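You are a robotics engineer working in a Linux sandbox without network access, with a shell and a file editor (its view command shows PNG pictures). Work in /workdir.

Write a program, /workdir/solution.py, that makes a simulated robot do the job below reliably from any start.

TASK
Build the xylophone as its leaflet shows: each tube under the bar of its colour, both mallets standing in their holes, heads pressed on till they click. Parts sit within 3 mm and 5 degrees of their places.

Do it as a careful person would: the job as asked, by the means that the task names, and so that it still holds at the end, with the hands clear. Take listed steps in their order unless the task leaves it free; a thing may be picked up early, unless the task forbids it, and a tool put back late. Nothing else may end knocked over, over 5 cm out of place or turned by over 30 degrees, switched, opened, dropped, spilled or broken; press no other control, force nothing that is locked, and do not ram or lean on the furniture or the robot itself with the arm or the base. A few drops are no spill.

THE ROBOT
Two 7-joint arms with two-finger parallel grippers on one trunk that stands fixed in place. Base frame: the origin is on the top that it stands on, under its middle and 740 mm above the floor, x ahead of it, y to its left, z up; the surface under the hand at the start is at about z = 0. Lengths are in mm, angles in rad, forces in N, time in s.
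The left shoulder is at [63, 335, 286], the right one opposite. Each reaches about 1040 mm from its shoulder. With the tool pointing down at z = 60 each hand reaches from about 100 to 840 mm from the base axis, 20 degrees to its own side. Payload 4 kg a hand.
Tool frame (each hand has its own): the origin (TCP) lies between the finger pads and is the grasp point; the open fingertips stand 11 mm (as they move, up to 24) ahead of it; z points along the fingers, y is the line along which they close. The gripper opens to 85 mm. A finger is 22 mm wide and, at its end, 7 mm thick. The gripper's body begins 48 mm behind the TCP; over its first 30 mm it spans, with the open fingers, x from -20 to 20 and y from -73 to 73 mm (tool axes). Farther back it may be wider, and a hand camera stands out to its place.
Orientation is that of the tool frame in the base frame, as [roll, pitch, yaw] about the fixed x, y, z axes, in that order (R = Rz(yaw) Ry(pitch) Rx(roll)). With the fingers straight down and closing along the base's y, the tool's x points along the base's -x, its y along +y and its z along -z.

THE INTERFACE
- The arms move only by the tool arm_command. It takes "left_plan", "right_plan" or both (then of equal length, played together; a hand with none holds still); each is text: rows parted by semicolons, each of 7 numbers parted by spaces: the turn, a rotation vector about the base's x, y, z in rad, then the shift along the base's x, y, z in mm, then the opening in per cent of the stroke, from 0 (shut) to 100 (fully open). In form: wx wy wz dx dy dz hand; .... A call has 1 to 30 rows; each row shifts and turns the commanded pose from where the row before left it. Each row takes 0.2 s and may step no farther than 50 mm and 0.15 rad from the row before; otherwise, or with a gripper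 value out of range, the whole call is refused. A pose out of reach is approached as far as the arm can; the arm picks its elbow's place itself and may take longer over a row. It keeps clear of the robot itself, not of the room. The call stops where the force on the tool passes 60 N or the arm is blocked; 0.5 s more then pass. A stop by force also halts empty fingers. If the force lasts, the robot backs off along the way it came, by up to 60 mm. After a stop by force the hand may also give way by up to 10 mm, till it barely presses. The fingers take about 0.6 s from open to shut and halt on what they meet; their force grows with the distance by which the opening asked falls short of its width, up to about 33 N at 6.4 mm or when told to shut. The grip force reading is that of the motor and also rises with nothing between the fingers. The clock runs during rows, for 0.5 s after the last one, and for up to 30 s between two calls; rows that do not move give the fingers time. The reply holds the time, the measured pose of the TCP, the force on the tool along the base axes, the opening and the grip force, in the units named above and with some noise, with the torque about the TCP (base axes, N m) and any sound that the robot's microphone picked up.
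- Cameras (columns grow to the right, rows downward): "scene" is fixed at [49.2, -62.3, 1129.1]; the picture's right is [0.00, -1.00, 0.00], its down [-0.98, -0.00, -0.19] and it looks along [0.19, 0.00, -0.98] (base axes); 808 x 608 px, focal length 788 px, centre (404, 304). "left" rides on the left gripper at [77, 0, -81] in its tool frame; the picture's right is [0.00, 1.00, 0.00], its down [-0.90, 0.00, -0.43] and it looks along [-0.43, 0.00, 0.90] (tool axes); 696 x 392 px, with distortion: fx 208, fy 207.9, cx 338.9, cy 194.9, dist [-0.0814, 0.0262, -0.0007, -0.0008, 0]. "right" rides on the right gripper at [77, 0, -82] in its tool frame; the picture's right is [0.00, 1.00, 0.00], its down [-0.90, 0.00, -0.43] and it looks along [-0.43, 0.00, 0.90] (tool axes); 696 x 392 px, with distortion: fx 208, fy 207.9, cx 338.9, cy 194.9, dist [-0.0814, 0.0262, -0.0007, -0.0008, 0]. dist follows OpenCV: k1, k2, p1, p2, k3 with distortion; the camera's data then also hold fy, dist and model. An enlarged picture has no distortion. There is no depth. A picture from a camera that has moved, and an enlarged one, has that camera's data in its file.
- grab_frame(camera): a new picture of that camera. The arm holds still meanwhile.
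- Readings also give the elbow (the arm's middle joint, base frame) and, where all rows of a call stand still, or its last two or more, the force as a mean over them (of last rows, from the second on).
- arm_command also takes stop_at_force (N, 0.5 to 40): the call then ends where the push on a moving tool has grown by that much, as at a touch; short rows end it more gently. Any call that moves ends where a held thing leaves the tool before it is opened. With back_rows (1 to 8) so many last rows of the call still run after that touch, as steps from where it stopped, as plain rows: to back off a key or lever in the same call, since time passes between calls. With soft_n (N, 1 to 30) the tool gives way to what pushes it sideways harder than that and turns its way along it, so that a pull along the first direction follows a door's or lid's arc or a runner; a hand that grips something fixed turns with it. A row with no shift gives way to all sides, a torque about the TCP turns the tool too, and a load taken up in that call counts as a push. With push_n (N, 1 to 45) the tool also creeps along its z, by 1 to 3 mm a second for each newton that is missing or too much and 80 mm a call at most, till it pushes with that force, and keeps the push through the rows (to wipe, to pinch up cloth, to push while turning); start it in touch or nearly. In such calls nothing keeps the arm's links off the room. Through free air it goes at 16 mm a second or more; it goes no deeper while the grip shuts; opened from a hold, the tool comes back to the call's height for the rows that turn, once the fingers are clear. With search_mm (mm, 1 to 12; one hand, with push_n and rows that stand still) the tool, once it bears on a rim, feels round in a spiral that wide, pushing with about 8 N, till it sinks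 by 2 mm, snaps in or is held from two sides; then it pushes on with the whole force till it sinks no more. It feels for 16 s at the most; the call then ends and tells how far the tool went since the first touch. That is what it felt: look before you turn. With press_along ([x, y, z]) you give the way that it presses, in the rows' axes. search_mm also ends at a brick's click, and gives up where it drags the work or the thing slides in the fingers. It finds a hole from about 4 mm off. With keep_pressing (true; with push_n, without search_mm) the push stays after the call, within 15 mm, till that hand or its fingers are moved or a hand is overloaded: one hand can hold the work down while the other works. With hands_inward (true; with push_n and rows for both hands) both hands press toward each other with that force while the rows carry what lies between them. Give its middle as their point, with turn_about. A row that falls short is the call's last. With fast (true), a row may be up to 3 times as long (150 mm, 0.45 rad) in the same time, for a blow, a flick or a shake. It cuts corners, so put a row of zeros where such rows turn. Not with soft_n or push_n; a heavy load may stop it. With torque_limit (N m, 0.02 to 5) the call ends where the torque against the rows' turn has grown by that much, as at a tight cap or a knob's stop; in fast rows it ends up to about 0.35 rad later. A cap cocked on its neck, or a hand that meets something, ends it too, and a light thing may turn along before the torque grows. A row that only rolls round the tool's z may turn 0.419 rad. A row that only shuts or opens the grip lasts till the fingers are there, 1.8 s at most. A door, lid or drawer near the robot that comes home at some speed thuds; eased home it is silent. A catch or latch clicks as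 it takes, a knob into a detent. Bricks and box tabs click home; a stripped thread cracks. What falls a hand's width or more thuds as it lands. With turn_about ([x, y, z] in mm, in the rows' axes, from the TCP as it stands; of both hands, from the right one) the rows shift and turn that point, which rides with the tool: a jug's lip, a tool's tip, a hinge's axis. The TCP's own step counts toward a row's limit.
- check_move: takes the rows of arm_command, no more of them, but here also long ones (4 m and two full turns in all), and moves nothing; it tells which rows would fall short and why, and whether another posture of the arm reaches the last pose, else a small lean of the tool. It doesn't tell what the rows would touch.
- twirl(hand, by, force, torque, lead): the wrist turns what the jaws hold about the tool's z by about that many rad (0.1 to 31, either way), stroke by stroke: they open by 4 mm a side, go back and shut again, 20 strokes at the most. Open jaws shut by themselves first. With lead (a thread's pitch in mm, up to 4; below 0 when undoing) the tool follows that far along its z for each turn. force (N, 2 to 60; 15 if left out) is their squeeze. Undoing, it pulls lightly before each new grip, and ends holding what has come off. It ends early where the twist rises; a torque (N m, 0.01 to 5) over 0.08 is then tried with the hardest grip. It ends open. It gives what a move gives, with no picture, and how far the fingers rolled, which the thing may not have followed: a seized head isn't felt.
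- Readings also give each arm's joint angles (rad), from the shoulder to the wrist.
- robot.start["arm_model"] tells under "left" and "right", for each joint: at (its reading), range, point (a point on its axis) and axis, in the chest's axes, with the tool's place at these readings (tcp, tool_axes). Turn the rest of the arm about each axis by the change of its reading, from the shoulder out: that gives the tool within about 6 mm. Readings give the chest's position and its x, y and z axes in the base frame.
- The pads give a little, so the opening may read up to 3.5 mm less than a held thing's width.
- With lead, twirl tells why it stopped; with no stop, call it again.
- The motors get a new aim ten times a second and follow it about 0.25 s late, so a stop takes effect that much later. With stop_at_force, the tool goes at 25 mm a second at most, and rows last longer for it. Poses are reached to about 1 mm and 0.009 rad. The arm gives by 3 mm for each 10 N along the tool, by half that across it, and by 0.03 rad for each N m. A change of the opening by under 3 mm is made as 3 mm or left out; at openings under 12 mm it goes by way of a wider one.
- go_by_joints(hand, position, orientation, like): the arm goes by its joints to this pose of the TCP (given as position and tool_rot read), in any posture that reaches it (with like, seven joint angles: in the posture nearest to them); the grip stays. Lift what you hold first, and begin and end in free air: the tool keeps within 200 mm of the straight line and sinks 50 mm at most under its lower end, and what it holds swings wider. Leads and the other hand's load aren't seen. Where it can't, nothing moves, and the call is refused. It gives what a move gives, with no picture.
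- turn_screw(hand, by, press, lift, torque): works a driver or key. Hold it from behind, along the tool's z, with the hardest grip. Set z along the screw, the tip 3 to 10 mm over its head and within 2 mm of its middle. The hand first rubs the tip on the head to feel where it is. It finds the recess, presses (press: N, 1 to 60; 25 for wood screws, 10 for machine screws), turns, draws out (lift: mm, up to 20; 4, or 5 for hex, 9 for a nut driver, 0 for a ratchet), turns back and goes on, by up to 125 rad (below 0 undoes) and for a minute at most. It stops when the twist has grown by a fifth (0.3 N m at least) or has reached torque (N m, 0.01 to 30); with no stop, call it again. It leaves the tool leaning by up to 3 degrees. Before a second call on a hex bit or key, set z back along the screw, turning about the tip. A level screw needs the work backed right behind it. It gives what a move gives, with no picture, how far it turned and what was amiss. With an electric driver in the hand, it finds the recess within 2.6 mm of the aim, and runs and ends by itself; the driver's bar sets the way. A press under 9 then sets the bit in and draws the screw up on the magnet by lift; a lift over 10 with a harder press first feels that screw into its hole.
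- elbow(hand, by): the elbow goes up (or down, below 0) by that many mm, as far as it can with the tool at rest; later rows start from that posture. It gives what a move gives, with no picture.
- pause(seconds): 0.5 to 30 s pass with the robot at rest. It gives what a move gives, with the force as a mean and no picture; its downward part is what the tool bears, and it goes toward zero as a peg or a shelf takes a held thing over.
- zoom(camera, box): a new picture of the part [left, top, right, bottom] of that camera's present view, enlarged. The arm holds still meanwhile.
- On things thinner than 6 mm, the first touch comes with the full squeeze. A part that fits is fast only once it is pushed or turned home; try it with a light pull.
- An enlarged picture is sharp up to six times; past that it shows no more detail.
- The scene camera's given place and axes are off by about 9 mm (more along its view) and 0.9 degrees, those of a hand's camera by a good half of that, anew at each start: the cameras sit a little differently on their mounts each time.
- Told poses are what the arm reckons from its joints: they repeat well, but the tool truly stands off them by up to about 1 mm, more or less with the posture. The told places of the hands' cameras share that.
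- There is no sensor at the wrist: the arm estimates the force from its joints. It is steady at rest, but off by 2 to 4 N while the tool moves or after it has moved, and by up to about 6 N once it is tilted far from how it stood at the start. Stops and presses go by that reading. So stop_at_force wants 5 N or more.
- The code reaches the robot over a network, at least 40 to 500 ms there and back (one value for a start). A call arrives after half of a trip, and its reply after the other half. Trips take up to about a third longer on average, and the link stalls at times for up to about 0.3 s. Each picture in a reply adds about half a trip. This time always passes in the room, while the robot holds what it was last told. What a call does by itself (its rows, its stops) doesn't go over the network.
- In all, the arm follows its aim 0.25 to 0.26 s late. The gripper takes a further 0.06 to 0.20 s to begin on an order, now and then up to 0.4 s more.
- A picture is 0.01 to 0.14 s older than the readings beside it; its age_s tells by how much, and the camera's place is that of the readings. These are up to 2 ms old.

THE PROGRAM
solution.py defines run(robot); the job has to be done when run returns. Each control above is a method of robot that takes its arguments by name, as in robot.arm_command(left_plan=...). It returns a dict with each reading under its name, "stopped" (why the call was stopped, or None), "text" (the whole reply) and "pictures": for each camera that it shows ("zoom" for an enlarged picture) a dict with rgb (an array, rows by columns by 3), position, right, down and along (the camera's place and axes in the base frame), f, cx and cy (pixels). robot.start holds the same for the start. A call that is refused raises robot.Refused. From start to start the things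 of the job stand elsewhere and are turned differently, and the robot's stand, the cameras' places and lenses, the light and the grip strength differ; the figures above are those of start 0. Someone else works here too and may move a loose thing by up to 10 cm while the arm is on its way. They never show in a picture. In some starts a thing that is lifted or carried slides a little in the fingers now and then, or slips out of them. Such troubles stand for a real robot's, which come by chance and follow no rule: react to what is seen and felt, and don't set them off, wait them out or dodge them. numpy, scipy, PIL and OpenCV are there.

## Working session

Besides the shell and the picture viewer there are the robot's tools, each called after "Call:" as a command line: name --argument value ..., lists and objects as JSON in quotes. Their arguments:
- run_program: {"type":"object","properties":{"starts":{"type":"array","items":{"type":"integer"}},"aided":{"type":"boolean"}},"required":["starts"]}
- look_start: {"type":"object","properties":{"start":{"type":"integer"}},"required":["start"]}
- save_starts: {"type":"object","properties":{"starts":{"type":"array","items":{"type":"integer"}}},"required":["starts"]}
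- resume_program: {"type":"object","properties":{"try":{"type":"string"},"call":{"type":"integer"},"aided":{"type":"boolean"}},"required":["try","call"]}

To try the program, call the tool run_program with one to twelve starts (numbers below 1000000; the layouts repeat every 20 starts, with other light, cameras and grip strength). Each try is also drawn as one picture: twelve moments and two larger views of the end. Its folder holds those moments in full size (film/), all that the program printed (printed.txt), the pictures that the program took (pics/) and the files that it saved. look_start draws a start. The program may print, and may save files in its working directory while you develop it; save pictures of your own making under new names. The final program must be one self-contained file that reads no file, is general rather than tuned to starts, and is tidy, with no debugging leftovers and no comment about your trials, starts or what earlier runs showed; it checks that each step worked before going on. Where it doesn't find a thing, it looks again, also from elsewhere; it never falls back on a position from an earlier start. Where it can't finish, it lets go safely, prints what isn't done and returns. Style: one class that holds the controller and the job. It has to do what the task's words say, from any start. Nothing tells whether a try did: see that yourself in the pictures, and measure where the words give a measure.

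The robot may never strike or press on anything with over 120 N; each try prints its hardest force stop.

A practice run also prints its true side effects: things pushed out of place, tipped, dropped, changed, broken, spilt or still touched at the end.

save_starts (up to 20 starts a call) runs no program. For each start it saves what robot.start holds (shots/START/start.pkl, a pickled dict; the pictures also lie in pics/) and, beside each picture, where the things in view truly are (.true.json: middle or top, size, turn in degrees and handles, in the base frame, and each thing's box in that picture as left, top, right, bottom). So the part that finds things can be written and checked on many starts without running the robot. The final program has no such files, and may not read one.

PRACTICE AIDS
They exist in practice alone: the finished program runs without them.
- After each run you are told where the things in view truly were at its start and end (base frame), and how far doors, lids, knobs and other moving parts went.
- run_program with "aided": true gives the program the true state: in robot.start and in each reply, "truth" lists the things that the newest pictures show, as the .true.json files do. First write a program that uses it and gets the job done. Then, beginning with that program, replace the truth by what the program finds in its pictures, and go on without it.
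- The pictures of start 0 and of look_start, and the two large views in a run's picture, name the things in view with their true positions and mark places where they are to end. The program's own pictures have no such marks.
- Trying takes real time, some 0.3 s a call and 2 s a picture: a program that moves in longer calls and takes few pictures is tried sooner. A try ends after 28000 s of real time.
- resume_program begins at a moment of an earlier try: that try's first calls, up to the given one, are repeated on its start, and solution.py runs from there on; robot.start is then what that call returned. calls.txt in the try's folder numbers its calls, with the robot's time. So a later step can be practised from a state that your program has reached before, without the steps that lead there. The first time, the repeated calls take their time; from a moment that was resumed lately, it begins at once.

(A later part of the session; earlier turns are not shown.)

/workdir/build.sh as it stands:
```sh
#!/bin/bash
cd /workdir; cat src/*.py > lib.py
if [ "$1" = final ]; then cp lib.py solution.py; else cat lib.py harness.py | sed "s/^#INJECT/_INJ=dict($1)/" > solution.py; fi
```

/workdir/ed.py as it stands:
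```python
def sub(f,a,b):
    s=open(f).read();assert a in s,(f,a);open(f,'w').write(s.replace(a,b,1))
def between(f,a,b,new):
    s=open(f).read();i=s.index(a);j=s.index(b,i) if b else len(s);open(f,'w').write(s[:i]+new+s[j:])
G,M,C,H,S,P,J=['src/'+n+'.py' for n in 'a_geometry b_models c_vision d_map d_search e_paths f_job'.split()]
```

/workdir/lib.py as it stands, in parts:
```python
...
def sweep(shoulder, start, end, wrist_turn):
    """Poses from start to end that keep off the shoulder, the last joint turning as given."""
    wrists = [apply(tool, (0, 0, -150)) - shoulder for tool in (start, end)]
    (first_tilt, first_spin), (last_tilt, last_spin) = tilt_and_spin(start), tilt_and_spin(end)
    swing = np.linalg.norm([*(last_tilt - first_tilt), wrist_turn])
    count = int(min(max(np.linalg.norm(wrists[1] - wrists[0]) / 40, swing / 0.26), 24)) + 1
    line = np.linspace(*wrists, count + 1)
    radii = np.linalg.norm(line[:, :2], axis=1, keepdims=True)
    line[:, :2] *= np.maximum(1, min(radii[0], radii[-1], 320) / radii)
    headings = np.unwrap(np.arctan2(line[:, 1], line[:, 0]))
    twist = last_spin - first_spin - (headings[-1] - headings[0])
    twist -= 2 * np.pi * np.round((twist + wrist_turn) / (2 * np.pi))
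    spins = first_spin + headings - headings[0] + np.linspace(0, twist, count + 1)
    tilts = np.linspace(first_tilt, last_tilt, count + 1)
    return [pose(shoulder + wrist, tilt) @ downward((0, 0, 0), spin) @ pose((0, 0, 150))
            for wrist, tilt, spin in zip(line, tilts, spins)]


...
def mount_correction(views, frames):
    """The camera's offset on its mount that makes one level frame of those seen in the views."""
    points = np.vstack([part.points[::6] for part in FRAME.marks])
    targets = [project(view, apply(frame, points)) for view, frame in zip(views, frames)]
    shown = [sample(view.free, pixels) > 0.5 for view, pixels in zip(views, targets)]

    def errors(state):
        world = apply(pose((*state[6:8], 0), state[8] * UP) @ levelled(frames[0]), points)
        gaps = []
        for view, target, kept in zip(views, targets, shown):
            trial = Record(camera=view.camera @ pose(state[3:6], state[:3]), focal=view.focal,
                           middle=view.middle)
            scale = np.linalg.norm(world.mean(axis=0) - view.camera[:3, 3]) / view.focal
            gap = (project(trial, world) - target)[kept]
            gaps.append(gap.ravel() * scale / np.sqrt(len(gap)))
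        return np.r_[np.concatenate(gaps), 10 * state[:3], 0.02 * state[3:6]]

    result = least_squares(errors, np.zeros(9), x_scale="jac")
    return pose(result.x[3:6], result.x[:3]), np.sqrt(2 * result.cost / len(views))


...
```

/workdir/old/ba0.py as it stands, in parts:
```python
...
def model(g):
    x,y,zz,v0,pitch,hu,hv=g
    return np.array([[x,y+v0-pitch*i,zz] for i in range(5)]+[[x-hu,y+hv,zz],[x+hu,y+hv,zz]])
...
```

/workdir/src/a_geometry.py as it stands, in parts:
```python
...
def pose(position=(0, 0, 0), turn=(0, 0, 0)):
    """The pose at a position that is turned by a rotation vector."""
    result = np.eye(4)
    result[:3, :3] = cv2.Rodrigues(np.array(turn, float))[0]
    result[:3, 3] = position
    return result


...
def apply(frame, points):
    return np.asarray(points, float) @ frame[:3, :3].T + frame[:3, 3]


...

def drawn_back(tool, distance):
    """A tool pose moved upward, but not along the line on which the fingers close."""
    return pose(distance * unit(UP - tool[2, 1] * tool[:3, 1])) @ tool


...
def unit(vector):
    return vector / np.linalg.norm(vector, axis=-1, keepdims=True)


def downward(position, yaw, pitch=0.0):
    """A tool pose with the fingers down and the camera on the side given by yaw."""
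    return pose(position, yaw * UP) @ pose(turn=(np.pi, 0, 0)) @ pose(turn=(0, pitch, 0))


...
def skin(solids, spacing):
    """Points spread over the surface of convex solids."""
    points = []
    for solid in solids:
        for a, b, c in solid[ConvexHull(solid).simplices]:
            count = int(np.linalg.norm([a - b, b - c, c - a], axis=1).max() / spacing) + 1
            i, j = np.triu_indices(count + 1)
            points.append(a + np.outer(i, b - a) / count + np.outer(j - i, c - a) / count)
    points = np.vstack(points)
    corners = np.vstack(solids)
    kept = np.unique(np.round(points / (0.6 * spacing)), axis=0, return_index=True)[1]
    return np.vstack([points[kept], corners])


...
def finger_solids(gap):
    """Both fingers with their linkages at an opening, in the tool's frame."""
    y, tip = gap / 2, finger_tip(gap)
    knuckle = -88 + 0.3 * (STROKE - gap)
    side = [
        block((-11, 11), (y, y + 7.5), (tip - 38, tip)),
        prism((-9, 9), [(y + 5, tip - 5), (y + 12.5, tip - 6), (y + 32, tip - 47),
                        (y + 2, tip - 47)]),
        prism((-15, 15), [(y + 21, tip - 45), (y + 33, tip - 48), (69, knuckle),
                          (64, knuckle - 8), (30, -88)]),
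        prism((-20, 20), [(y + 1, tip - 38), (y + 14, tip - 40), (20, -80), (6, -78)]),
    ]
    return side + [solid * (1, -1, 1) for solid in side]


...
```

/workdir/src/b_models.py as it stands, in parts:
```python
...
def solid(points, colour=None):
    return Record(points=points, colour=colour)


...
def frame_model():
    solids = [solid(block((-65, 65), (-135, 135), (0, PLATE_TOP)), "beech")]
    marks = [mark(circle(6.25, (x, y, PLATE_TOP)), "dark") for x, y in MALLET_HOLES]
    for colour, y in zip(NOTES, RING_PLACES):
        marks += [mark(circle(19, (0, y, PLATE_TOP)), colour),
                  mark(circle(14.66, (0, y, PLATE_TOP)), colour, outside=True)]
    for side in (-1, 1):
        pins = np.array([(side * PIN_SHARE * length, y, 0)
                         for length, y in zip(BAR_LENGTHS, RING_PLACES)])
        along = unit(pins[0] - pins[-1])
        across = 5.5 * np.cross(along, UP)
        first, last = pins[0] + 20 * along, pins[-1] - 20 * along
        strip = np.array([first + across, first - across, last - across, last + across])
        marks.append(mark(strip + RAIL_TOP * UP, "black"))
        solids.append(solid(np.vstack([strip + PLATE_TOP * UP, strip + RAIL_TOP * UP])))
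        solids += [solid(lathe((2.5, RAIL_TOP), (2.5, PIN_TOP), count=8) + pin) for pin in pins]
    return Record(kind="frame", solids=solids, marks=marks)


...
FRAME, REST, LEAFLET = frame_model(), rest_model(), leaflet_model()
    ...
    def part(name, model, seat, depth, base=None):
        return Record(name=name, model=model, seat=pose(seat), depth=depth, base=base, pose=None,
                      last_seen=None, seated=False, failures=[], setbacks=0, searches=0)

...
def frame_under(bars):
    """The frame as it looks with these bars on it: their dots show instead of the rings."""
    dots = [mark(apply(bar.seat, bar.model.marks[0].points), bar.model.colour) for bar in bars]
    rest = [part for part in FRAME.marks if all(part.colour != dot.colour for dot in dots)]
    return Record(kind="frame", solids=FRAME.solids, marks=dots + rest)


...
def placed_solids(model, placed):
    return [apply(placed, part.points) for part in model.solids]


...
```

```bash
cd /workdir && cat > p6.py <<'EOF'
from ed import *
sub(G,'''def drawn_back(tool, distance):
    """A tool pose moved upward, but not along the line on which the fingers close."""
    return pose(distance * unit(''','''def drawn_back(tool, length):
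    """A tool pose moved upward, but not along the line on which the fingers close."""
    return pose(length * unit(''')
sub(G,'''    for solid in solids:
        for a, b, c in solid[ConvexHull(solid).simplices]:''','''    for piece in solids:
        for a, b, c in piece[ConvexHull(piece).simplices]:''')
sub(G,"[solid * (1, -1, 1) for solid in side]","[piece * (1, -1, 1) for piece in side]")
sub(M,"        across = 5.5 *","        aside = 5.5 *")
sub(M,"[first + across, first - across, last - across, last + across]","[first + aside, first - aside, last - aside, last + aside]")
sub(P,"    spins = first_spin +","    yaws = first_spin +")
sub(P,'''downward((0, 0, 0), spin) @ pose((0, 0, 150))
            for wrist, tilt, spin in zip(line, tilts, spins)]''','''downward((0, 0, 0), yaw) @ pose((0, 0, 150))
            for wrist, tilt, yaw in zip(line, tilts, yaws)]''')
sub(M,'''    rest = [part for part in FRAME.marks if all(part.colour != dot.colour for dot in dots)]
    return Record(kind="frame", solids=FRAME.solids, marks=dots + rest)''','''    bare = [flat for flat in FRAME.marks if all(flat.colour != dot.colour for dot in dots)]
    return Record(kind="frame", solids=FRAME.solids, marks=dots + bare)''')
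sub(M,"[apply(placed, part.points) for part in model.solids]","[apply(placed, piece.points) for piece in model.solids]")
sub(P,"[part.points[::6] for part in FRAME.marks]","[flat.points[::6] for flat in FRAME.marks]")
EOF
python p6.py && ./build.sh && python lint.py && cat harness.py | head -120
```

```text
unused top {'run'}
unused methods {'__init__'}
undefined self set() unused self set() clash set()
unused local supposing {'self'}
[]


# ======== development harness
import pickle as _pk, time as _time, traceback as _tb, functools as _ft
np.set_printoptions(precision=3,suppress=True,linewidth=200)
_LOG=open('log.txt','w'); _VIEWS=[]; _SNAPS=[]; _FITS=[]; _J=[None]; _depth=[0]
def _log(*a): print('%6.1f'%_J[0].state['clock'],' '*_depth[0],*a,file=_LOG,flush=True)
def _fmt(a):
    if isinstance(a,Record) and hasattr(a,'model'): return a.name
    if isinstance(a,Record) and hasattr(a,'image'): return 'view%d'%a.index
    if isinstance(a,Record): return '{'+' '.join('%s=%s'%(k,_fmt(v)) for k,v in vars(a).items() if k!='spin')+'}'
    if isinstance(a,np.ndarray) and a.shape==(4,4):
        t,s=tilt_and_spin(a) if a[2,2]<-.05 else (a[:3,2],0); return '<%.1f %.1f %.1f|%d %d>'%(*a[:3,3],s/DEG,np.linalg.norm(t)/DEG)
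    if isinstance(a,np.ndarray): return str(a) if a.size<10 else 'arr'
    if isinstance(a,(list,tuple)): return '['+','.join(map(_fmt,a[:14]))+']'
    if isinstance(a,float): return '%.2f'%a
    return str(a)
def _trace(name):
    f=getattr(XylophoneBuilder,name,None)
    if f is None: return
    def g(self,*a,**k):
        _log('>',name,*map(_fmt,a));_depth[0]+=1
        if name in('choose','insert','look_for','set_aside'): _SNAPS.append(_pk.dumps({k:v for k,v in vars(self).items() if k not in('robot','state')}|{'clock':self.state['clock'],'state':{k:v for k,v in self.state.items() if k not in('pictures','truth')},'arg':a}))
        try: r=f(self,*a,**k)
        except Exception as e: _log('!!',name,repr(e)[:200]);raise
        finally: _depth[0]-=1
        if r is not None: _log('<',name,_fmt(r))
        return r
    setattr(XylophoneBuilder,name,g)
for _n in 'take insert choose travel go_by_joints calibrate sits find_parts find_frame survey enter set_aside press look_for look_for_frame let_go plan find_fallen make_room plan_drag review finish_mallet press_from_above draw_out'.split(): _trace(_n)
_make_view=make_view
def make_view(picture,lens,tool,gap):
    v=_make_view(picture,lens,tool,gap);v.index=len(_VIEWS)
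    _VIEWS.append(dict(jpg=cv2.imencode('.jpg',picture['rgb'][...,::-1],[1,97])[1],pic={k:x for k,x in picture.items() if k!='rgb'},lens=lens,gap=gap,tool=tool,hand=_J[0].hand,clock=_J[0].state['clock']));return v
_fit=fit
def fit(views,model,guess,spread,reach,heights=None,axes=None):
    r=_fit(views,model,guess,spread,reach,heights,axes)
    who=_tb.extract_stack(limit=2)[0].name
    if who=='slides' and abs(difference(guess,r)[3:]).max()<.6 and spread[1]>.001 and _FITS and _FITS[-1][0]==views[-1].index: return r
    if who not in('sightings','tumbles','attitudes','sight_frame','find_leaflet','<listcomp>') and views:
        v=views[-1];e=contour(v,model,r,heights);_FITS.append((v.index,who,model.kind,getattr(model,'colour',''),guess,r,e.pixels))
        p=middle_of(model,r) if model.kind!='frame' else r[:3,3];d=difference(guess,r)
        _log('fit',who,model.kind,'view%d'%v.index,'at',r[:3,3].round(1),'d',d[:3].round(3),d[3:].round(1),'agree %.2f %.2f'%agreement(v,model,r,heights))
    return r
_mc=mount_correction
def mount_correction(*a):
    r=_mc(*a);_log('mount',difference(np.eye(4),r[0]),r[1]);return r
_DROP=[False];_RNG=[None];_INJ={}
#INJECT
_carry=XylophoneBuilder.carry
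def _carry2(self,part,goals,height):
    k=part.model.kind
    if _INJ.get(k,(0,0))[0]>0 and part.setbacks==0 and _RNG[0].random()<_INJ[k][1]:
        _INJ[k]=(_INJ[k][0]-1,_INJ[k][1]);_DROP[0]=True
    if _INJ.get('frame',(0,0))[0]>0 and part.setbacks==0 and _RNG[0].random()<_INJ['frame'][1]:
        _INJ['frame']=(_INJ['frame'][0]-1,_INJ['frame'][1]);d=_RNG[0].uniform(-1,1,3)*(25,60,.15)
        self.shift_frame(nudged(self.frame,np.array([0,0,d[2],-abs(d[0]),d[1],0])));_log('INJECT frame',d)
        if len(goals)==1: goals=[self.seat(part)]
    return _carry(self,part,goals,height)
XylophoneBuilder.carry=_carry2
_press=XylophoneBuilder.press
def _press2(self,home):
    global PRESSES
    keep=PRESSES
    if self.held and _INJ.get('weak',(0,0))[0]>0 and _RNG[0].random()<_INJ['weak'][1]:
        _INJ['weak']=(_INJ['weak'][0]-1,_INJ['weak'][1]);PRESSES=(8,);_log('INJECT weak')
    try: return _press(self,home)
    finally: PRESSES=keep
XylophoneBuilder.press=_press2
class _Robot:
    def __init__(s,r): s.r=r;s.start=r.start;s.Refused=r.Refused;s.n=0;s.truth={}
    def __getattr__(s,n):
        def call(**k):
            s.n+=1
            if n=='arm_command' and _DROP[0]:
                key=_J[0].hand+'_plan';rows=k[key].split('; ');_DROP[0]=False
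                at=int(_RNG[0].integers(1 if _J[0].held.part.model.kind!='head' else max(1,len(rows)//2),max(2,len(rows)-1)));rows=rows[:at+2]+['0 0 0 0 0 0 0']*5
                gap=(_J[0].held.part.model.width+8)/.85
                rows=[r if not at<=i<at+4 else r.rsplit(' ',1)[0]+' %.1f'%gap for i,r in enumerate(rows)][:30]
                k[key]='; '.join(rows);_log('INJECT drop',_J[0].held.part.name,'row',at)
            r=getattr(s.r,n)(**k);h=_J[0].hand
            for t in r.get('truth') or []:
                if isinstance(t,dict) and 'centre' in t and True:
                    key=(t['name'],tuple(t['centre']),t.get('tilt'))
                    if key not in s.truth and s.n>30 and n=='zoom': _log('   TRUE',t['name'],t['centre'],t.get('yaw'),t.get('tilt'))
                    if n=='zoom': s.truth[key]=1
            if h+'_position' in r and n!='zoom':
                x=[l for l in r['text'].split('\n') if l and not l.startswith(('left','right','chest','clock'))]
                _log('#%d'%s.n,n[:3],h[0],len(k.get(h+'_plan','').split(';')),{a:b for a,b in k.items() if not a.endswith('plan') and n=='arm_command'} or '',r[h+'_position'],'F',r[h+'_wrist_force'],'gap',r[h+'_finger_gap'],'E%d'%r[h+'_elbow'][2],'q',*['%.1f'%a for a in r[h+'_joint angles']],' | '.join(x).replace("the force on the tool changed by as much as was asked; the commanded pose now lies on the row's line, as far along as the tool got",'')[:300])
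            if 'heard' in r.get('text','') and not s.truth.get('k'): s.truth['k']=1;_log('keys',{k:v for k,v in r.items() if not k.startswith(('left','right','truth','text','chest'))})
            if n=='check_move' and 'every row' not in r['text']: _log('check',r['text'][:400].replace('\n',' | '))
            return r
        return call
def _judge(robot):
    T=robot.grab_frame(camera='scene').get('truth')
    if not T: return
    _pk.dump((robot.start.get('truth'),T),open('truth.pkl','wb'))
def run(robot):
    _RNG[0]=np.random.default_rng(int(robot.start['pictures']['scene']['rgb'].astype(int).sum()))
    t0=_time.time();j=XylophoneBuilder(_Robot(robot));_J[0]=j
    try: j.build()
    except Exception: _tb.print_exc(file=_LOG);print('CRASH',_tb.format_exc()[-300:])
    try: _judge(robot)
    except Exception: _tb.print_exc(file=_LOG)
    _log('end',_time.time()-t0,_time.process_time(),len(_VIEWS))
    _pk.dump((_VIEWS,_FITS),open('views.pkl','wb'));_pk.dump(_SNAPS,open('snaps.pkl','wb'))
```

Call:
run_program --starts '[293,294,295,296,297,298]' --aided true

```text
start 293: the program ran to its end; ended at 612 s after 421 calls; force stops 0; side effects: none; picture: runs/030_start293/film.png
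truly, at the start (base frame, mm): red resonator tube middle [434.0, -199.0, 37.0], turned -28.0 degrees; red-dot bar middle [419.0, 301.0, 6.0], turned -89.0 degrees; orange resonator tube middle [487.0, -93.0, 33.0], turned 131.0 degrees; orange-dot bar middle [200.0, 99.0, 6.0], turned -61.0 degrees; yellow resonator tube middle [169.0, -140.0, 29.0], turned 32.0 degrees; yellow-dot bar middle [364.0, 423.0, 6.0], turned -83.0 degrees; green resonator tube middle [230.0, -107.0, 24.0], turned 178.0 degrees; green-dot bar middle [290.0, 234.0, 6.0], turned -84.0 degrees; blue resonator tube middle [372.0, -325.0, 21.0], turned 12.0 degrees; blue-dot bar middle [371.0, 360.0, 6.0], turned -88.0 degrees; mallet stick middle [511.0, -331.0, 19.0], turned -88.0 degrees; mallet stick middle [512.0, -380.0, 19.0], turned -88.0 degrees; mallet head middle [278.0, -275.0, 12.0], turned 76.0 degrees; mallet head middle [341.0, -197.0, 12.0], turned 46.0 degrees; stick rest middle [512.0, -356.0, 10.0], turned -88.0 degrees; xylophone frame middle [378.0, -10.0, 57.0], turned -90.0 degrees
truly, at the end (base frame, mm): red resonator tube middle [378.0, 96.0, 51.0], turned 16.0 degrees; red-dot bar middle [379.0, 95.0, 100.0], turned -90.0 degrees; orange resonator tube middle [378.0, 53.0, 55.0], turned 164.0 degrees; orange-dot bar middle [377.0, 53.0, 100.0], turned -90.0 degrees; yellow resonator tube middle [378.0, 11.0, 59.0], turned -88.0 degrees; yellow-dot bar middle [379.0, 11.0, 100.0], turned -89.0 degrees; green resonator tube middle [378.0, -31.0, 64.0], turned 179.0 degrees; green-dot bar middle [378.0, -31.0, 100.0], turned -90.0 degrees; blue resonator tube middle [378.0, -72.0, 67.0], turned 45.0 degrees; blue-dot bar middle [377.0, -73.0, 100.0], turned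 -90.0 degrees; mallet stick middle [411.0, -125.0, 116.0], turned 59.0 degrees; mallet stick middle [346.0, -125.0, 116.0], turned 20.0 degrees; mallet head middle [347.0, -125.0, 199.0], turned 91.0 degrees; mallet head middle [411.0, -125.0, 199.0], turned 166.0 degrees; brown pizza-style box right front ear middle [127.0, -601.0, 2.0], turned to -0.0 degrees (shut 90.0, open 0.0); brown pizza-style box right side middle [127.0, -703.0, 2.0], turned to 0.0 degrees (shut 90.0, open 0.0)
truly, parts that move: brown pizza-style box right front ear turns from 90 (shut) to 0 (open) degrees: -0 at the start, -0 to -0 on the way, -0 at the end; brown pizza-style box right side turns from 90 (shut) to 0 (open) degrees: 0 at the start, 0 to 0 on the way, 0 at the end; brown pizza-style box left front ear turns from 90 (shut) to 0 (open) degrees: -0 at the start, -0 to -0 on the way, -0 at the end; brown pizza-style box front wall turns from 90 (shut) to 0 (open) degrees: -0 at the start, -0 to -0 on the way, -0 at the end; brown pizza-style box wall top turns from 90 (shut) to 0 (open) degrees: -0 at the start, -0 to -0 on the way, -0 at the end; brown pizza-style box inner wall turns from 90 (shut) to 0 (open) degrees: -0 at the start, -0 to -0 on the way, -0 at the end
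Setback: the orange bar is not where it was.
The xylophone is built.

start 294: the program ran to its end; ended at 796 s after 452 calls; force stops 0; side effects: none; picture: runs/030_start294/film.png
truly, at the start (base frame, mm): red resonator tube middle [436.0, -755.0, 37.0], turned -68.0 degrees; red-dot bar middle [246.0, -170.0, 6.0], turned 89.0 degrees; orange resonator tube middle [369.0, -719.0, 33.0], turned 77.0 degrees; orange-dot bar middle [252.0, -277.0, 6.0], turned -94.0 degrees; yellow resonator tube middle [75.0, -511.0, 29.0], turned 173.0 degrees; yellow-dot bar middle [322.0, -44.0, 6.0], turned -90.0 degrees; green resonator tube middle [-4.0, -602.0, 24.0], turned 108.0 degrees; green-dot bar middle [269.0, -219.0, 6.0], turned -91.0 degrees; blue resonator tube middle [113.0, -561.0, 21.0], turned -96.0 degrees; blue-dot bar middle [135.0, -87.0, 6.0], turned 103.0 degrees; mallet stick middle [213.0, -752.0, 19.0], turned -119.0 degrees; mallet stick middle [190.0, -795.0, 19.0], turned -119.0 degrees; mallet head middle [333.0, -820.0, 12.0], turned -154.0 degrees; mallet head middle [310.0, -673.0, 12.0], turned 2.0 degrees; stick rest middle [201.0, -774.0, 10.0], turned -119.0 degrees; brown pizza-style box inner wall middle [95.0, -991.0, 2.0], turned to -0.0 degrees (shut 90.0, open 0.0)
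truly, at the end (base frame, mm): red resonator tube middle [228.0, -355.0, 51.0], turned 114.0 degrees; red-dot bar middle [229.0, -355.0, 100.0], turned 90.0 degrees; orange resonator tube middle [228.0, -397.0, 55.0], turned 63.0 degrees; orange-dot bar middle [229.0, -397.0, 100.0], turned -90.0 degrees; yellow resonator tube middle [228.0, -439.0, 59.0], turned -159.0 degrees; yellow-dot bar middle [228.0, -438.0, 100.0], turned -90.0 degrees; green-dot bar middle [228.0, -481.0, 100.0], turned -90.0 degrees; blue resonator tube middle [228.0, -523.0, 67.0], turned -94.0 degrees; blue-dot bar middle [228.0, -522.0, 100.0], turned 90.0 degrees; mallet stick middle [260.0, -575.0, 116.0], turned 62.0 degrees; mallet stick middle [196.0, -576.0, 116.0], turned 4.0 degrees; mallet head middle [260.0, -575.0, 199.0], turned -139.0 degrees; mallet head middle [196.0, -576.0, 199.0], turned 33.0 degrees; xylophone frame middle [228.0, -460.0, 57.0], turned -90.0 degrees; stick rest middle [202.0, -772.0, 10.0], turned -118.0 degrees
truly, parts that move: brown pizza-style box inner wall turns from 90 (shut) to 0 (open) degrees: -0 at the start, -0 to -0 on the way, -0 at the end; brown pizza-style box left front ear turns from 90 (shut) to 0 (open) degrees: -0 at the start, -0 to -0 on the way, -0 at the end
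Setback: the orange bar slipped out.
The xylophone is built.

start 295: the program ran to its end; ended at 702 s after 425 calls; force stops 0; side effects: none; picture: runs/030_start295/film.png
truly, at the start (base frame, mm): red resonator tube middle [485.0, -371.0, 37.0], turned -52.0 degrees; red-dot bar middle [349.0, 242.0, 6.0], turned -88.0 degrees; orange resonator tube middle [151.0, -329.0, 33.0], turned -93.0 degrees; orange-dot bar middle [349.0, 119.0, 6.0], turned -87.0 degrees; yellow resonator tube middle [328.0, -314.0, 29.0], turned -97.0 degrees; yellow-dot bar middle [331.0, 376.0, 6.0], turned 95.0 degrees; green resonator tube middle [212.0, -112.0, 24.0], turned 151.0 degrees; green-dot bar middle [277.0, 185.0, 6.0], turned -83.0 degrees; blue resonator tube middle [395.0, -270.0, 21.0], turned 176.0 degrees; blue-dot bar middle [323.0, 300.0, 6.0], turned -85.0 degrees; mallet stick middle [357.0, -376.0, 19.0], turned -86.0 degrees; mallet stick middle [361.0, -424.0, 19.0], turned -86.0 degrees; mallet head middle [233.0, -406.0, 12.0], turned -89.0 degrees; mallet head middle [132.0, -174.0, 12.0], turned 37.0 degrees; xylophone leaflet middle [562.0, -60.0, 133.0], turned -91.0 degrees; xylophone frame middle [328.0, -60.0, 57.0], turned -90.0 degrees
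truly, at the end (base frame, mm): red resonator tube middle [328.0, 46.0, 51.0], turned 15.0 degrees; red-dot bar middle [328.0, 46.0, 100.0], turned -90.0 degrees; orange resonator tube middle [328.0, 3.0, 55.0], turned -3.0 degrees; orange-dot bar middle [329.0, 2.0, 100.0], turned -90.0 degrees; yellow resonator tube middle [328.0, -39.0, 59.0], turned 39.0 degrees; yellow-dot bar middle [329.0, -40.0, 100.0], turned 90.0 degrees; green resonator tube middle [328.0, -81.0, 64.0], turned 121.0 degrees; green-dot bar middle [328.0, -81.0, 100.0], turned -91.0 degrees; blue resonator tube middle [328.0, -123.0, 67.0], turned -155.0 degrees; blue-dot bar middle [327.0, -123.0, 100.0], turned -91.0 degrees; mallet stick middle [297.0, -175.0, 116.0], turned 180.0 degrees; mallet stick middle [360.0, -175.0, 116.0], turned 139.0 degrees; mallet head middle [297.0, -175.0, 199.0], turned -29.0 degrees; mallet head middle [360.0, -174.0, 199.0], turned 3.0 degrees; brown pizza-style box front wall middle [195.0, -650.0, 2.0], turned to -0.0 degrees (shut 90.0, open 0.0); brown pizza-style box wall top middle [195.0, -620.0, 2.0], turned to -0.0 degrees (shut 90.0, open 0.0)
truly, parts that move: brown pizza-style box front wall turns from 90 (shut) to 0 (open) degrees: -0 at the start, -0 to -0 on the way, -0 at the end; brown pizza-style box wall top turns from 90 (shut) to 0 (open) degrees: -0 at the start, -0 to -0 on the way, -0 at the end; brown pizza-style box left front ear turns from 90 (shut) to 0 (open) degrees: -0 at the start, -0 to -0 on the way, -0 at the end; brown pizza-style box inner wall turns from 90 (shut) to 0 (open) degrees: -0 at the start, -0 to -0 on the way, -0 at the end
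Setback: the first stick does not sit.
Setback: the second stick does not sit.
The xylophone is built.

start 296: the program ran to its end; ended at 715 s after 434 calls; force stops 0; side effects: none; picture: runs/030_start296/film.png
truly, at the start (base frame, mm): red resonator tube middle [197.0, -358.0, 37.0], turned 76.0 degrees; red-dot bar middle [425.0, -67.0, 6.0], turned -92.0 degrees; orange resonator tube middle [491.0, -586.0, 33.0], turned 61.0 degrees; orange-dot bar middle [376.0, -168.0, 6.0], turned -94.0 degrees; yellow resonator tube middle [487.0, -400.0, 29.0], turned 156.0 degrees; yellow-dot bar middle [488.0, 63.0, 6.0], turned -82.0 degrees; green resonator tube middle [157.0, -706.0, 24.0], turned -9.0 degrees; green-dot bar middle [398.0, -117.0, 6.0], turned -91.0 degrees; blue resonator tube middle [198.0, -559.0, 21.0], turned 158.0 degrees; blue-dot bar middle [294.0, 11.0, 6.0], turned -73.0 degrees; mallet stick middle [400.0, -672.0, 19.0], turned -93.0 degrees; mallet stick middle [397.0, -720.0, 19.0], turned -93.0 degrees; mallet head middle [402.0, -552.0, 12.0], turned 178.0 degrees; mallet head middle [266.0, -411.0, 12.0], turned -9.0 degrees; xylophone frame middle [378.0, -360.0, 57.0], turned -90.0 degrees; xylophone leaflet middle [632.0, -360.0, 133.0], turned -90.0 degrees
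truly, at the end (base frame, mm): red resonator tube middle [378.0, -255.0, 51.0], turned -147.0 degrees; red-dot bar middle [378.0, -255.0, 100.0], turned -90.0 degrees; orange resonator tube middle [378.0, -297.0, 55.0], turned 152.0 degrees; orange-dot bar middle [378.0, -296.0, 100.0], turned -90.0 degrees; yellow resonator tube middle [377.0, -339.0, 59.0], turned -131.0 degrees; yellow-dot bar middle [379.0, -338.0, 100.0], turned -90.0 degrees; green resonator tube middle [378.0, -381.0, 64.0], turned 8.0 degrees; green-dot bar middle [378.0, -380.0, 100.0], turned -90.0 degrees; blue resonator tube middle [378.0, -423.0, 67.0], turned -154.0 degrees; blue-dot bar middle [377.0, -423.0, 100.0], turned -90.0 degrees; mallet stick middle [346.0, -475.0, 116.0], turned 35.0 degrees; mallet stick middle [410.0, -475.0, 116.0], turned 109.0 degrees; mallet head middle [410.0, -475.0, 199.0], turned -1.0 degrees; mallet head middle [346.0, -475.0, 199.0], turned 81.0 degrees
truly, parts that move: brown pizza-style box inner wall turns from 90 (shut) to 0 (open) degrees: -0 at the start, -0 to -0 on the way, -0 at the end; brown pizza-style box wall top turns from 90 (shut) to 0 (open) degrees: -0 at the start, -0 to -0 on the way, -0 at the end; brown pizza-style box left front ear turns from 90 (shut) to 0 (open) degrees: -0 at the start, -0 to -0 on the way, -0 at the end
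The xylophone is built.

start 297: the program ran to its end; ended at 673 s after 412 calls; force stops 0; side effects: none; picture: runs/030_start297/film.png
truly, at the start (base frame, mm): red resonator tube middle [505.0, -246.0, 37.0], turned 76.0 degrees; red-dot bar middle [446.0, 293.0, 6.0], turned -94.0 degrees; orange resonator tube middle [489.0, 40.0, 33.0], turned 148.0 degrees; orange-dot bar middle [221.0, 162.0, 6.0], turned -87.0 degrees; yellow resonator tube middle [231.0, 6.0, 29.0], turned 109.0 degrees; yellow-dot bar middle [309.0, 435.0, 6.0], turned -94.0 degrees; green resonator tube middle [118.0, -220.0, 24.0], turned 98.0 degrees; green-dot bar middle [388.0, 227.0, 6.0], turned -95.0 degrees; blue resonator tube middle [373.0, -222.0, 21.0], turned -46.0 degrees; blue-dot bar middle [368.0, 371.0, 6.0], turned -98.0 degrees; mallet stick middle [405.0, -306.0, 19.0], turned -87.0 degrees; mallet stick middle [407.0, -354.0, 19.0], turned -88.0 degrees; mallet head middle [495.0, -79.0, 12.0], turned 43.0 degrees; mallet head middle [498.0, -152.0, 12.0], turned -118.0 degrees; xylophone frame middle [378.0, -10.0, 57.0], turned -90.0 degrees; xylophone leaflet middle [634.0, -29.0, 133.0], turned -90.0 degrees
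truly, at the end (base frame, mm): red resonator tube middle [378.0, 95.0, 51.0], turned 120.0 degrees; red-dot bar middle [378.0, 95.0, 100.0], turned -90.0 degrees; orange resonator tube middle [378.0, 53.0, 55.0], turned 179.0 degrees; orange-dot bar middle [379.0, 54.0, 100.0], turned -90.0 degrees; yellow resonator tube middle [378.0, 11.0, 59.0], turned 168.0 degrees; yellow-dot bar middle [379.0, 12.0, 100.0], turned -90.0 degrees; green resonator tube middle [378.0, -31.0, 64.0], turned 75.0 degrees; green-dot bar middle [378.0, -30.0, 100.0], turned -90.0 degrees; blue resonator tube middle [378.0, -73.0, 67.0], turned -15.0 degrees; blue-dot bar middle [379.0, -72.0, 100.0], turned -90.0 degrees; mallet stick middle [347.0, -125.0, 116.0], turned 179.0 degrees; mallet stick middle [410.0, -125.0, 116.0], turned 64.0 degrees; mallet head middle [410.0, -125.0, 199.0], turned 118.0 degrees; mallet head middle [347.0, -125.0, 200.0], turned -103.0 degrees; brown pizza-style box right front ear middle [127.0, -601.0, 2.0], turned to -0.0 degrees (shut 90.0, open 0.0); brown pizza-style box right side middle [127.0, -703.0, 2.0], turned to 0.0 degrees (shut 90.0, open 0.0)
truly, parts that move: brown pizza-style box right front ear turns from 90 (shut) to 0 (open) degrees: -0 at the start, -0 to -0 on the way, -0 at the end; brown pizza-style box right side turns from 90 (shut) to 0 (open) degrees: 0 at the start, 0 to 0 on the way, 0 at the end; brown pizza-style box left front ear turns from 90 (shut) to 0 (open) degrees: -0 at the start, -0 to -0 on the way, -0 at the end; brown pizza-style box front wall turns from 90 (shut) to 0 (open) degrees: -0 at the start, -0 to -0 on the way, -0 at the end; brown pizza-style box wall top turns from 90 (shut) to 0 (open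) degrees: -0 at the start, -0 to -0 on the way, -0 at the end; brown pizza-style box inner wall turns from 90 (shut) to 0 (open) degrees: -0 at the start, -0 to -0 on the way, -0 at the end
The xylophone is built.

start 298: the program ran to its end; ended at 575 s after 400 calls; force stops 0; side effects: none; picture: runs/030_start298/film.png
truly, at the start (base frame, mm): red resonator tube middle [220.0, -579.0, 37.0], turned -120.0 degrees; red-dot bar middle [414.0, -66.0, 6.0], turned -94.0 degrees; orange resonator tube middle [432.0, -294.0, 33.0], turned 137.0 degrees; orange-dot bar middle [348.0, -175.0, 6.0], turned -91.0 degrees; yellow resonator tube middle [528.0, -613.0, 29.0], turned -107.0 degrees; yellow-dot bar middle [399.0, 84.0, 6.0], turned -87.0 degrees; green resonator tube middle [454.0, -767.0, 24.0], turned -32.0 degrees; green-dot bar middle [366.0, -122.0, 6.0], turned -86.0 degrees; blue resonator tube middle [373.0, -583.0, 21.0], turned 74.0 degrees; blue-dot bar middle [242.0, -6.0, 6.0], turned -84.0 degrees; mallet stick middle [382.0, -654.0, 19.0], turned -92.0 degrees; mallet stick middle [380.0, -702.0, 19.0], turned -93.0 degrees; mallet head middle [274.0, -549.0, 12.0], turned -103.0 degrees; mallet head middle [429.0, -512.0, 12.0], turned -32.0 degrees; stick rest middle [381.0, -678.0, 10.0], turned -93.0 degrees; brown pizza-style box inner wall middle [195.0, -891.0, 2.0], turned to -0.0 degrees (shut 90.0, open 0.0)
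truly, at the end (base frame, mm): red resonator tube middle [328.0, -255.0, 51.0], turned 0.0 degrees; red-dot bar middle [329.0, -255.0, 100.0], turned -91.0 degrees; orange resonator tube middle [329.0, -297.0, 55.0], turned -165.0 degrees; orange-dot bar middle [329.0, -297.0, 100.0], turned -91.0 degrees; yellow resonator tube middle [328.0, -339.0, 59.0], turned -105.0 degrees; yellow-dot bar middle [329.0, -339.0, 100.0], turned -90.0 degrees; green resonator tube middle [328.0, -380.0, 64.0], turned -45.0 degrees; green-dot bar middle [328.0, -380.0, 100.0], turned -90.0 degrees; blue resonator tube middle [328.0, -423.0, 67.0], turned 104.0 degrees; blue-dot bar middle [328.0, -423.0, 100.0], turned -90.0 degrees; mallet stick middle [297.0, -475.0, 116.0], turned 34.0 degrees; mallet stick middle [361.0, -475.0, 116.0], turned 20.0 degrees; mallet head middle [361.0, -475.0, 199.0], turned -58.0 degrees; mallet head middle [297.0, -475.0, 199.0], turned -32.0 degrees
truly, parts that move: brown pizza-style box inner wall turns from 90 (shut) to 0 (open) degrees: -0 at the start, -0 to -0 on the way, -0 at the end; brown pizza-style box left front ear turns from 90 (shut) to 0 (open) degrees: -0 at the start, -0 to -0 on the way, -0 at the end
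The xylophone is built.
```

```bash
cd /workdir && grep -n -E "sits|!!|look_for" runs/030_start295/log.txt | sed -n 1,200p | grep -n -A3 -B1 -E "stick" | cut -c1-220 | head -60; grep -n -E "fit sits stick" runs/030_start29*/log.txt | cut -c1-200; grep -c leant runs/030_*/log.txt
```

```text
30-622: 470.9   < sits True
31:682: 520.7   > sits first stick [view84]
32:683: 520.7    fit sits stick view84 at [ 361.2 -174.8   28.7] d [-0.014 -0.024  0.   ] [ 0.4 -0.2 -2.3] agree 0.47 0.60
33-684: 520.7   < sits False
34:685: 520.7   !! insert RuntimeError('the first stick does not sit')
35:686: 520.7  > look_for first stick
36:695: 540.5   > sits first stick [view85]
37:696: 540.5    fit sits stick view85 at [ 360.9 -174.5   31.5] d [0.006 0.    0.   ] [0.  0.1 0.5] agree 0.85 0.63
38-697: 540.5   < sits True
39:753: 580.9   > sits second stick [view93]
40:754: 580.9    fit sits stick view93 at [ 296.5 -174.8   31.6] d [-0.003 -0.011  0.   ] [-0.2  0.1  0.6] agree 0.50 0.63
41-755: 580.9   < sits False
42:756: 580.9   !! insert RuntimeError('the second stick does not sit')
43:757: 580.9  > look_for second stick
44:767: 601.1   > sits second stick [view94]
45:768: 601.1    fit sits stick view94 at [ 296.6 -174.9   31. ] d [ 0.004  0.001 -0.   ] [-0.  0.  0.] agree 0.97 0.62
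46-769: 601.1   < sits True
47-823: 639.6    > sits first head [view102]
48-824: 639.6     fit sits head view102 at [ 361.1 -173.3  189.1] d [-0.008  0.004  0.   ] [0.5 1.1 1.6] agree 0.89 1.00
runs/030_start293/log.txt:719: 482.8    fit sits stick view90 at [ 411.  -124.5   30.9] d [ 0.001 -0.001  0.   ] [ 0.2  0.2 -0.1] agree 0.87 0.28
runs/030_start293/log.txt:781: 521.4    fit sits stick view96 at [ 347.1 -124.8   31.2] d [-0.002 -0.002 -0.   ] [0.4 0.2 0.2] agree 0.88 0.28
runs/030_start294/log.txt:776: 649.3    fit sits stick view95 at [ 260.7 -575.    30. ] d [ 0.004 -0.001 -0.   ] [-0.   0.1 -1. ] agree 0.91 0.63
runs/030_start294/log.txt:834: 695.7    fit sits stick view101 at [ 196.5 -575.2   31.8] d [ 0.004 -0.007  0.   ] [-0.2 -0.   0.8] agree 0.93 0.63
runs/030_start295/log.txt:683: 520.7    fit sits stick view84 at [ 361.2 -174.8   28.7] d [-0.014 -0.024  0.   ] [ 0.4 -0.2 -2.3] agree 0.47 0.60
runs/030_start295/log.txt:696: 540.5    fit sits stick view85 at [ 360.9 -174.5   31.5] d [0.006 0.    0.   ] [0.  0.1 0.5] agree 0.85 0.63
runs/030_start295/log.txt:754: 580.9    fit sits stick view93 at [ 296.5 -174.8   31.6] d [-0.003 -0.011  0.   ] [-0.2  0.1  0.6] agree 0.50 0.63
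runs/030_start295/log.txt:768: 601.1    fit sits stick view94 at [ 296.6 -174.9   31. ] d [ 0.004  0.001 -0.   ] [-0.  0.  0.] agree 0.97 0.62
runs/030_start296/log.txt:716: 563.7    fit sits stick view87 at [ 410.7 -474.3   31.7] d [0.003 0.003 0.   ] [-0.4  0.6  0.7] agree 0.95 0.64
runs/030_start296/log.txt:775: 606.5    fit sits stick view93 at [ 346.7 -475.1   30.9] d [ 0.005 -0.013  0.   ] [-0.2 -0.  -0.1] agree 0.92 0.62
runs/030_start297/log.txt:698: 518.3    fit sits stick view86 at [ 411.5 -124.9   31.4] d [ 0.007 -0.002  0.   ] [-0.  -0.1  0.4] agree 0.89 0.63
runs/030_start297/log.txt:760: 567.1    fit sits stick view92 at [ 346.9 -125.    29.8] d [-0.005 -0.009 -0.   ] [-0.5  0.1 -1.2] agree 0.78 0.63
runs/030_start298/log.txt:679: 453.9    fit sits stick view86 at [ 360.7 -474.9   30.1] d [ 0.003 -0.003  0.   ] [-0.   0.  -0.9] agree 0.95 0.61
runs/030_start298/log.txt:739: 490.8    fit sits stick view92 at [ 296.7 -475.    29.6] d [ 0.004 -0.003  0.   ] [ 0.1  0.1 -1.4] agree 0.94 0.61
runs/030_start293/log.txt:0
runs/030_start294/log.txt:0
runs/030_start295/log.txt:0
runs/030_start296/log.txt:0
runs/030_start297/log.txt:0
runs/030_start298/log.txt:0
```

```bash
cd /workdir && cp -r src old/src_030 && ./build.sh "bar=(2,.4),head=(1,.35),frame=(1,.12),weak=(1,.4)" && cat sm.sh
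```

```text
#!/bin/bash
# sm.sh batch : summary
for d in runs/$1_start*; do echo "== $d $(tail -1 $d/log.txt | cut -c1-60)"; grep -h "!!" $d/log.txt | awk '{t=$1; $1="";$2="";$3=""; if($0!=p) print "  ",t,$0; p=$0}' | cut -c1-150 | head -${2:-12}
awk '/> insert/{printf "%s%s:",substr($4,1,1),substr($5,1,1)} /> enter/{split($8,a,"|"); z=a[1]; f=1} f&&/stop_at_force/{s=$0; sub(/.*0} \[/,"",s); split(s,b,"[],[]"); if($0~/stopped/) printf "%.1f! ", b[3]-z; else printf ". "; f=0} /> press/{p=1} p&&/heard: snap/{s=$0; sub(/.*force.: /,"",s); sub(/}.*/,"",s); printf "snap%s ",s; p=0} END{print ""}' $d/log.txt; done
```

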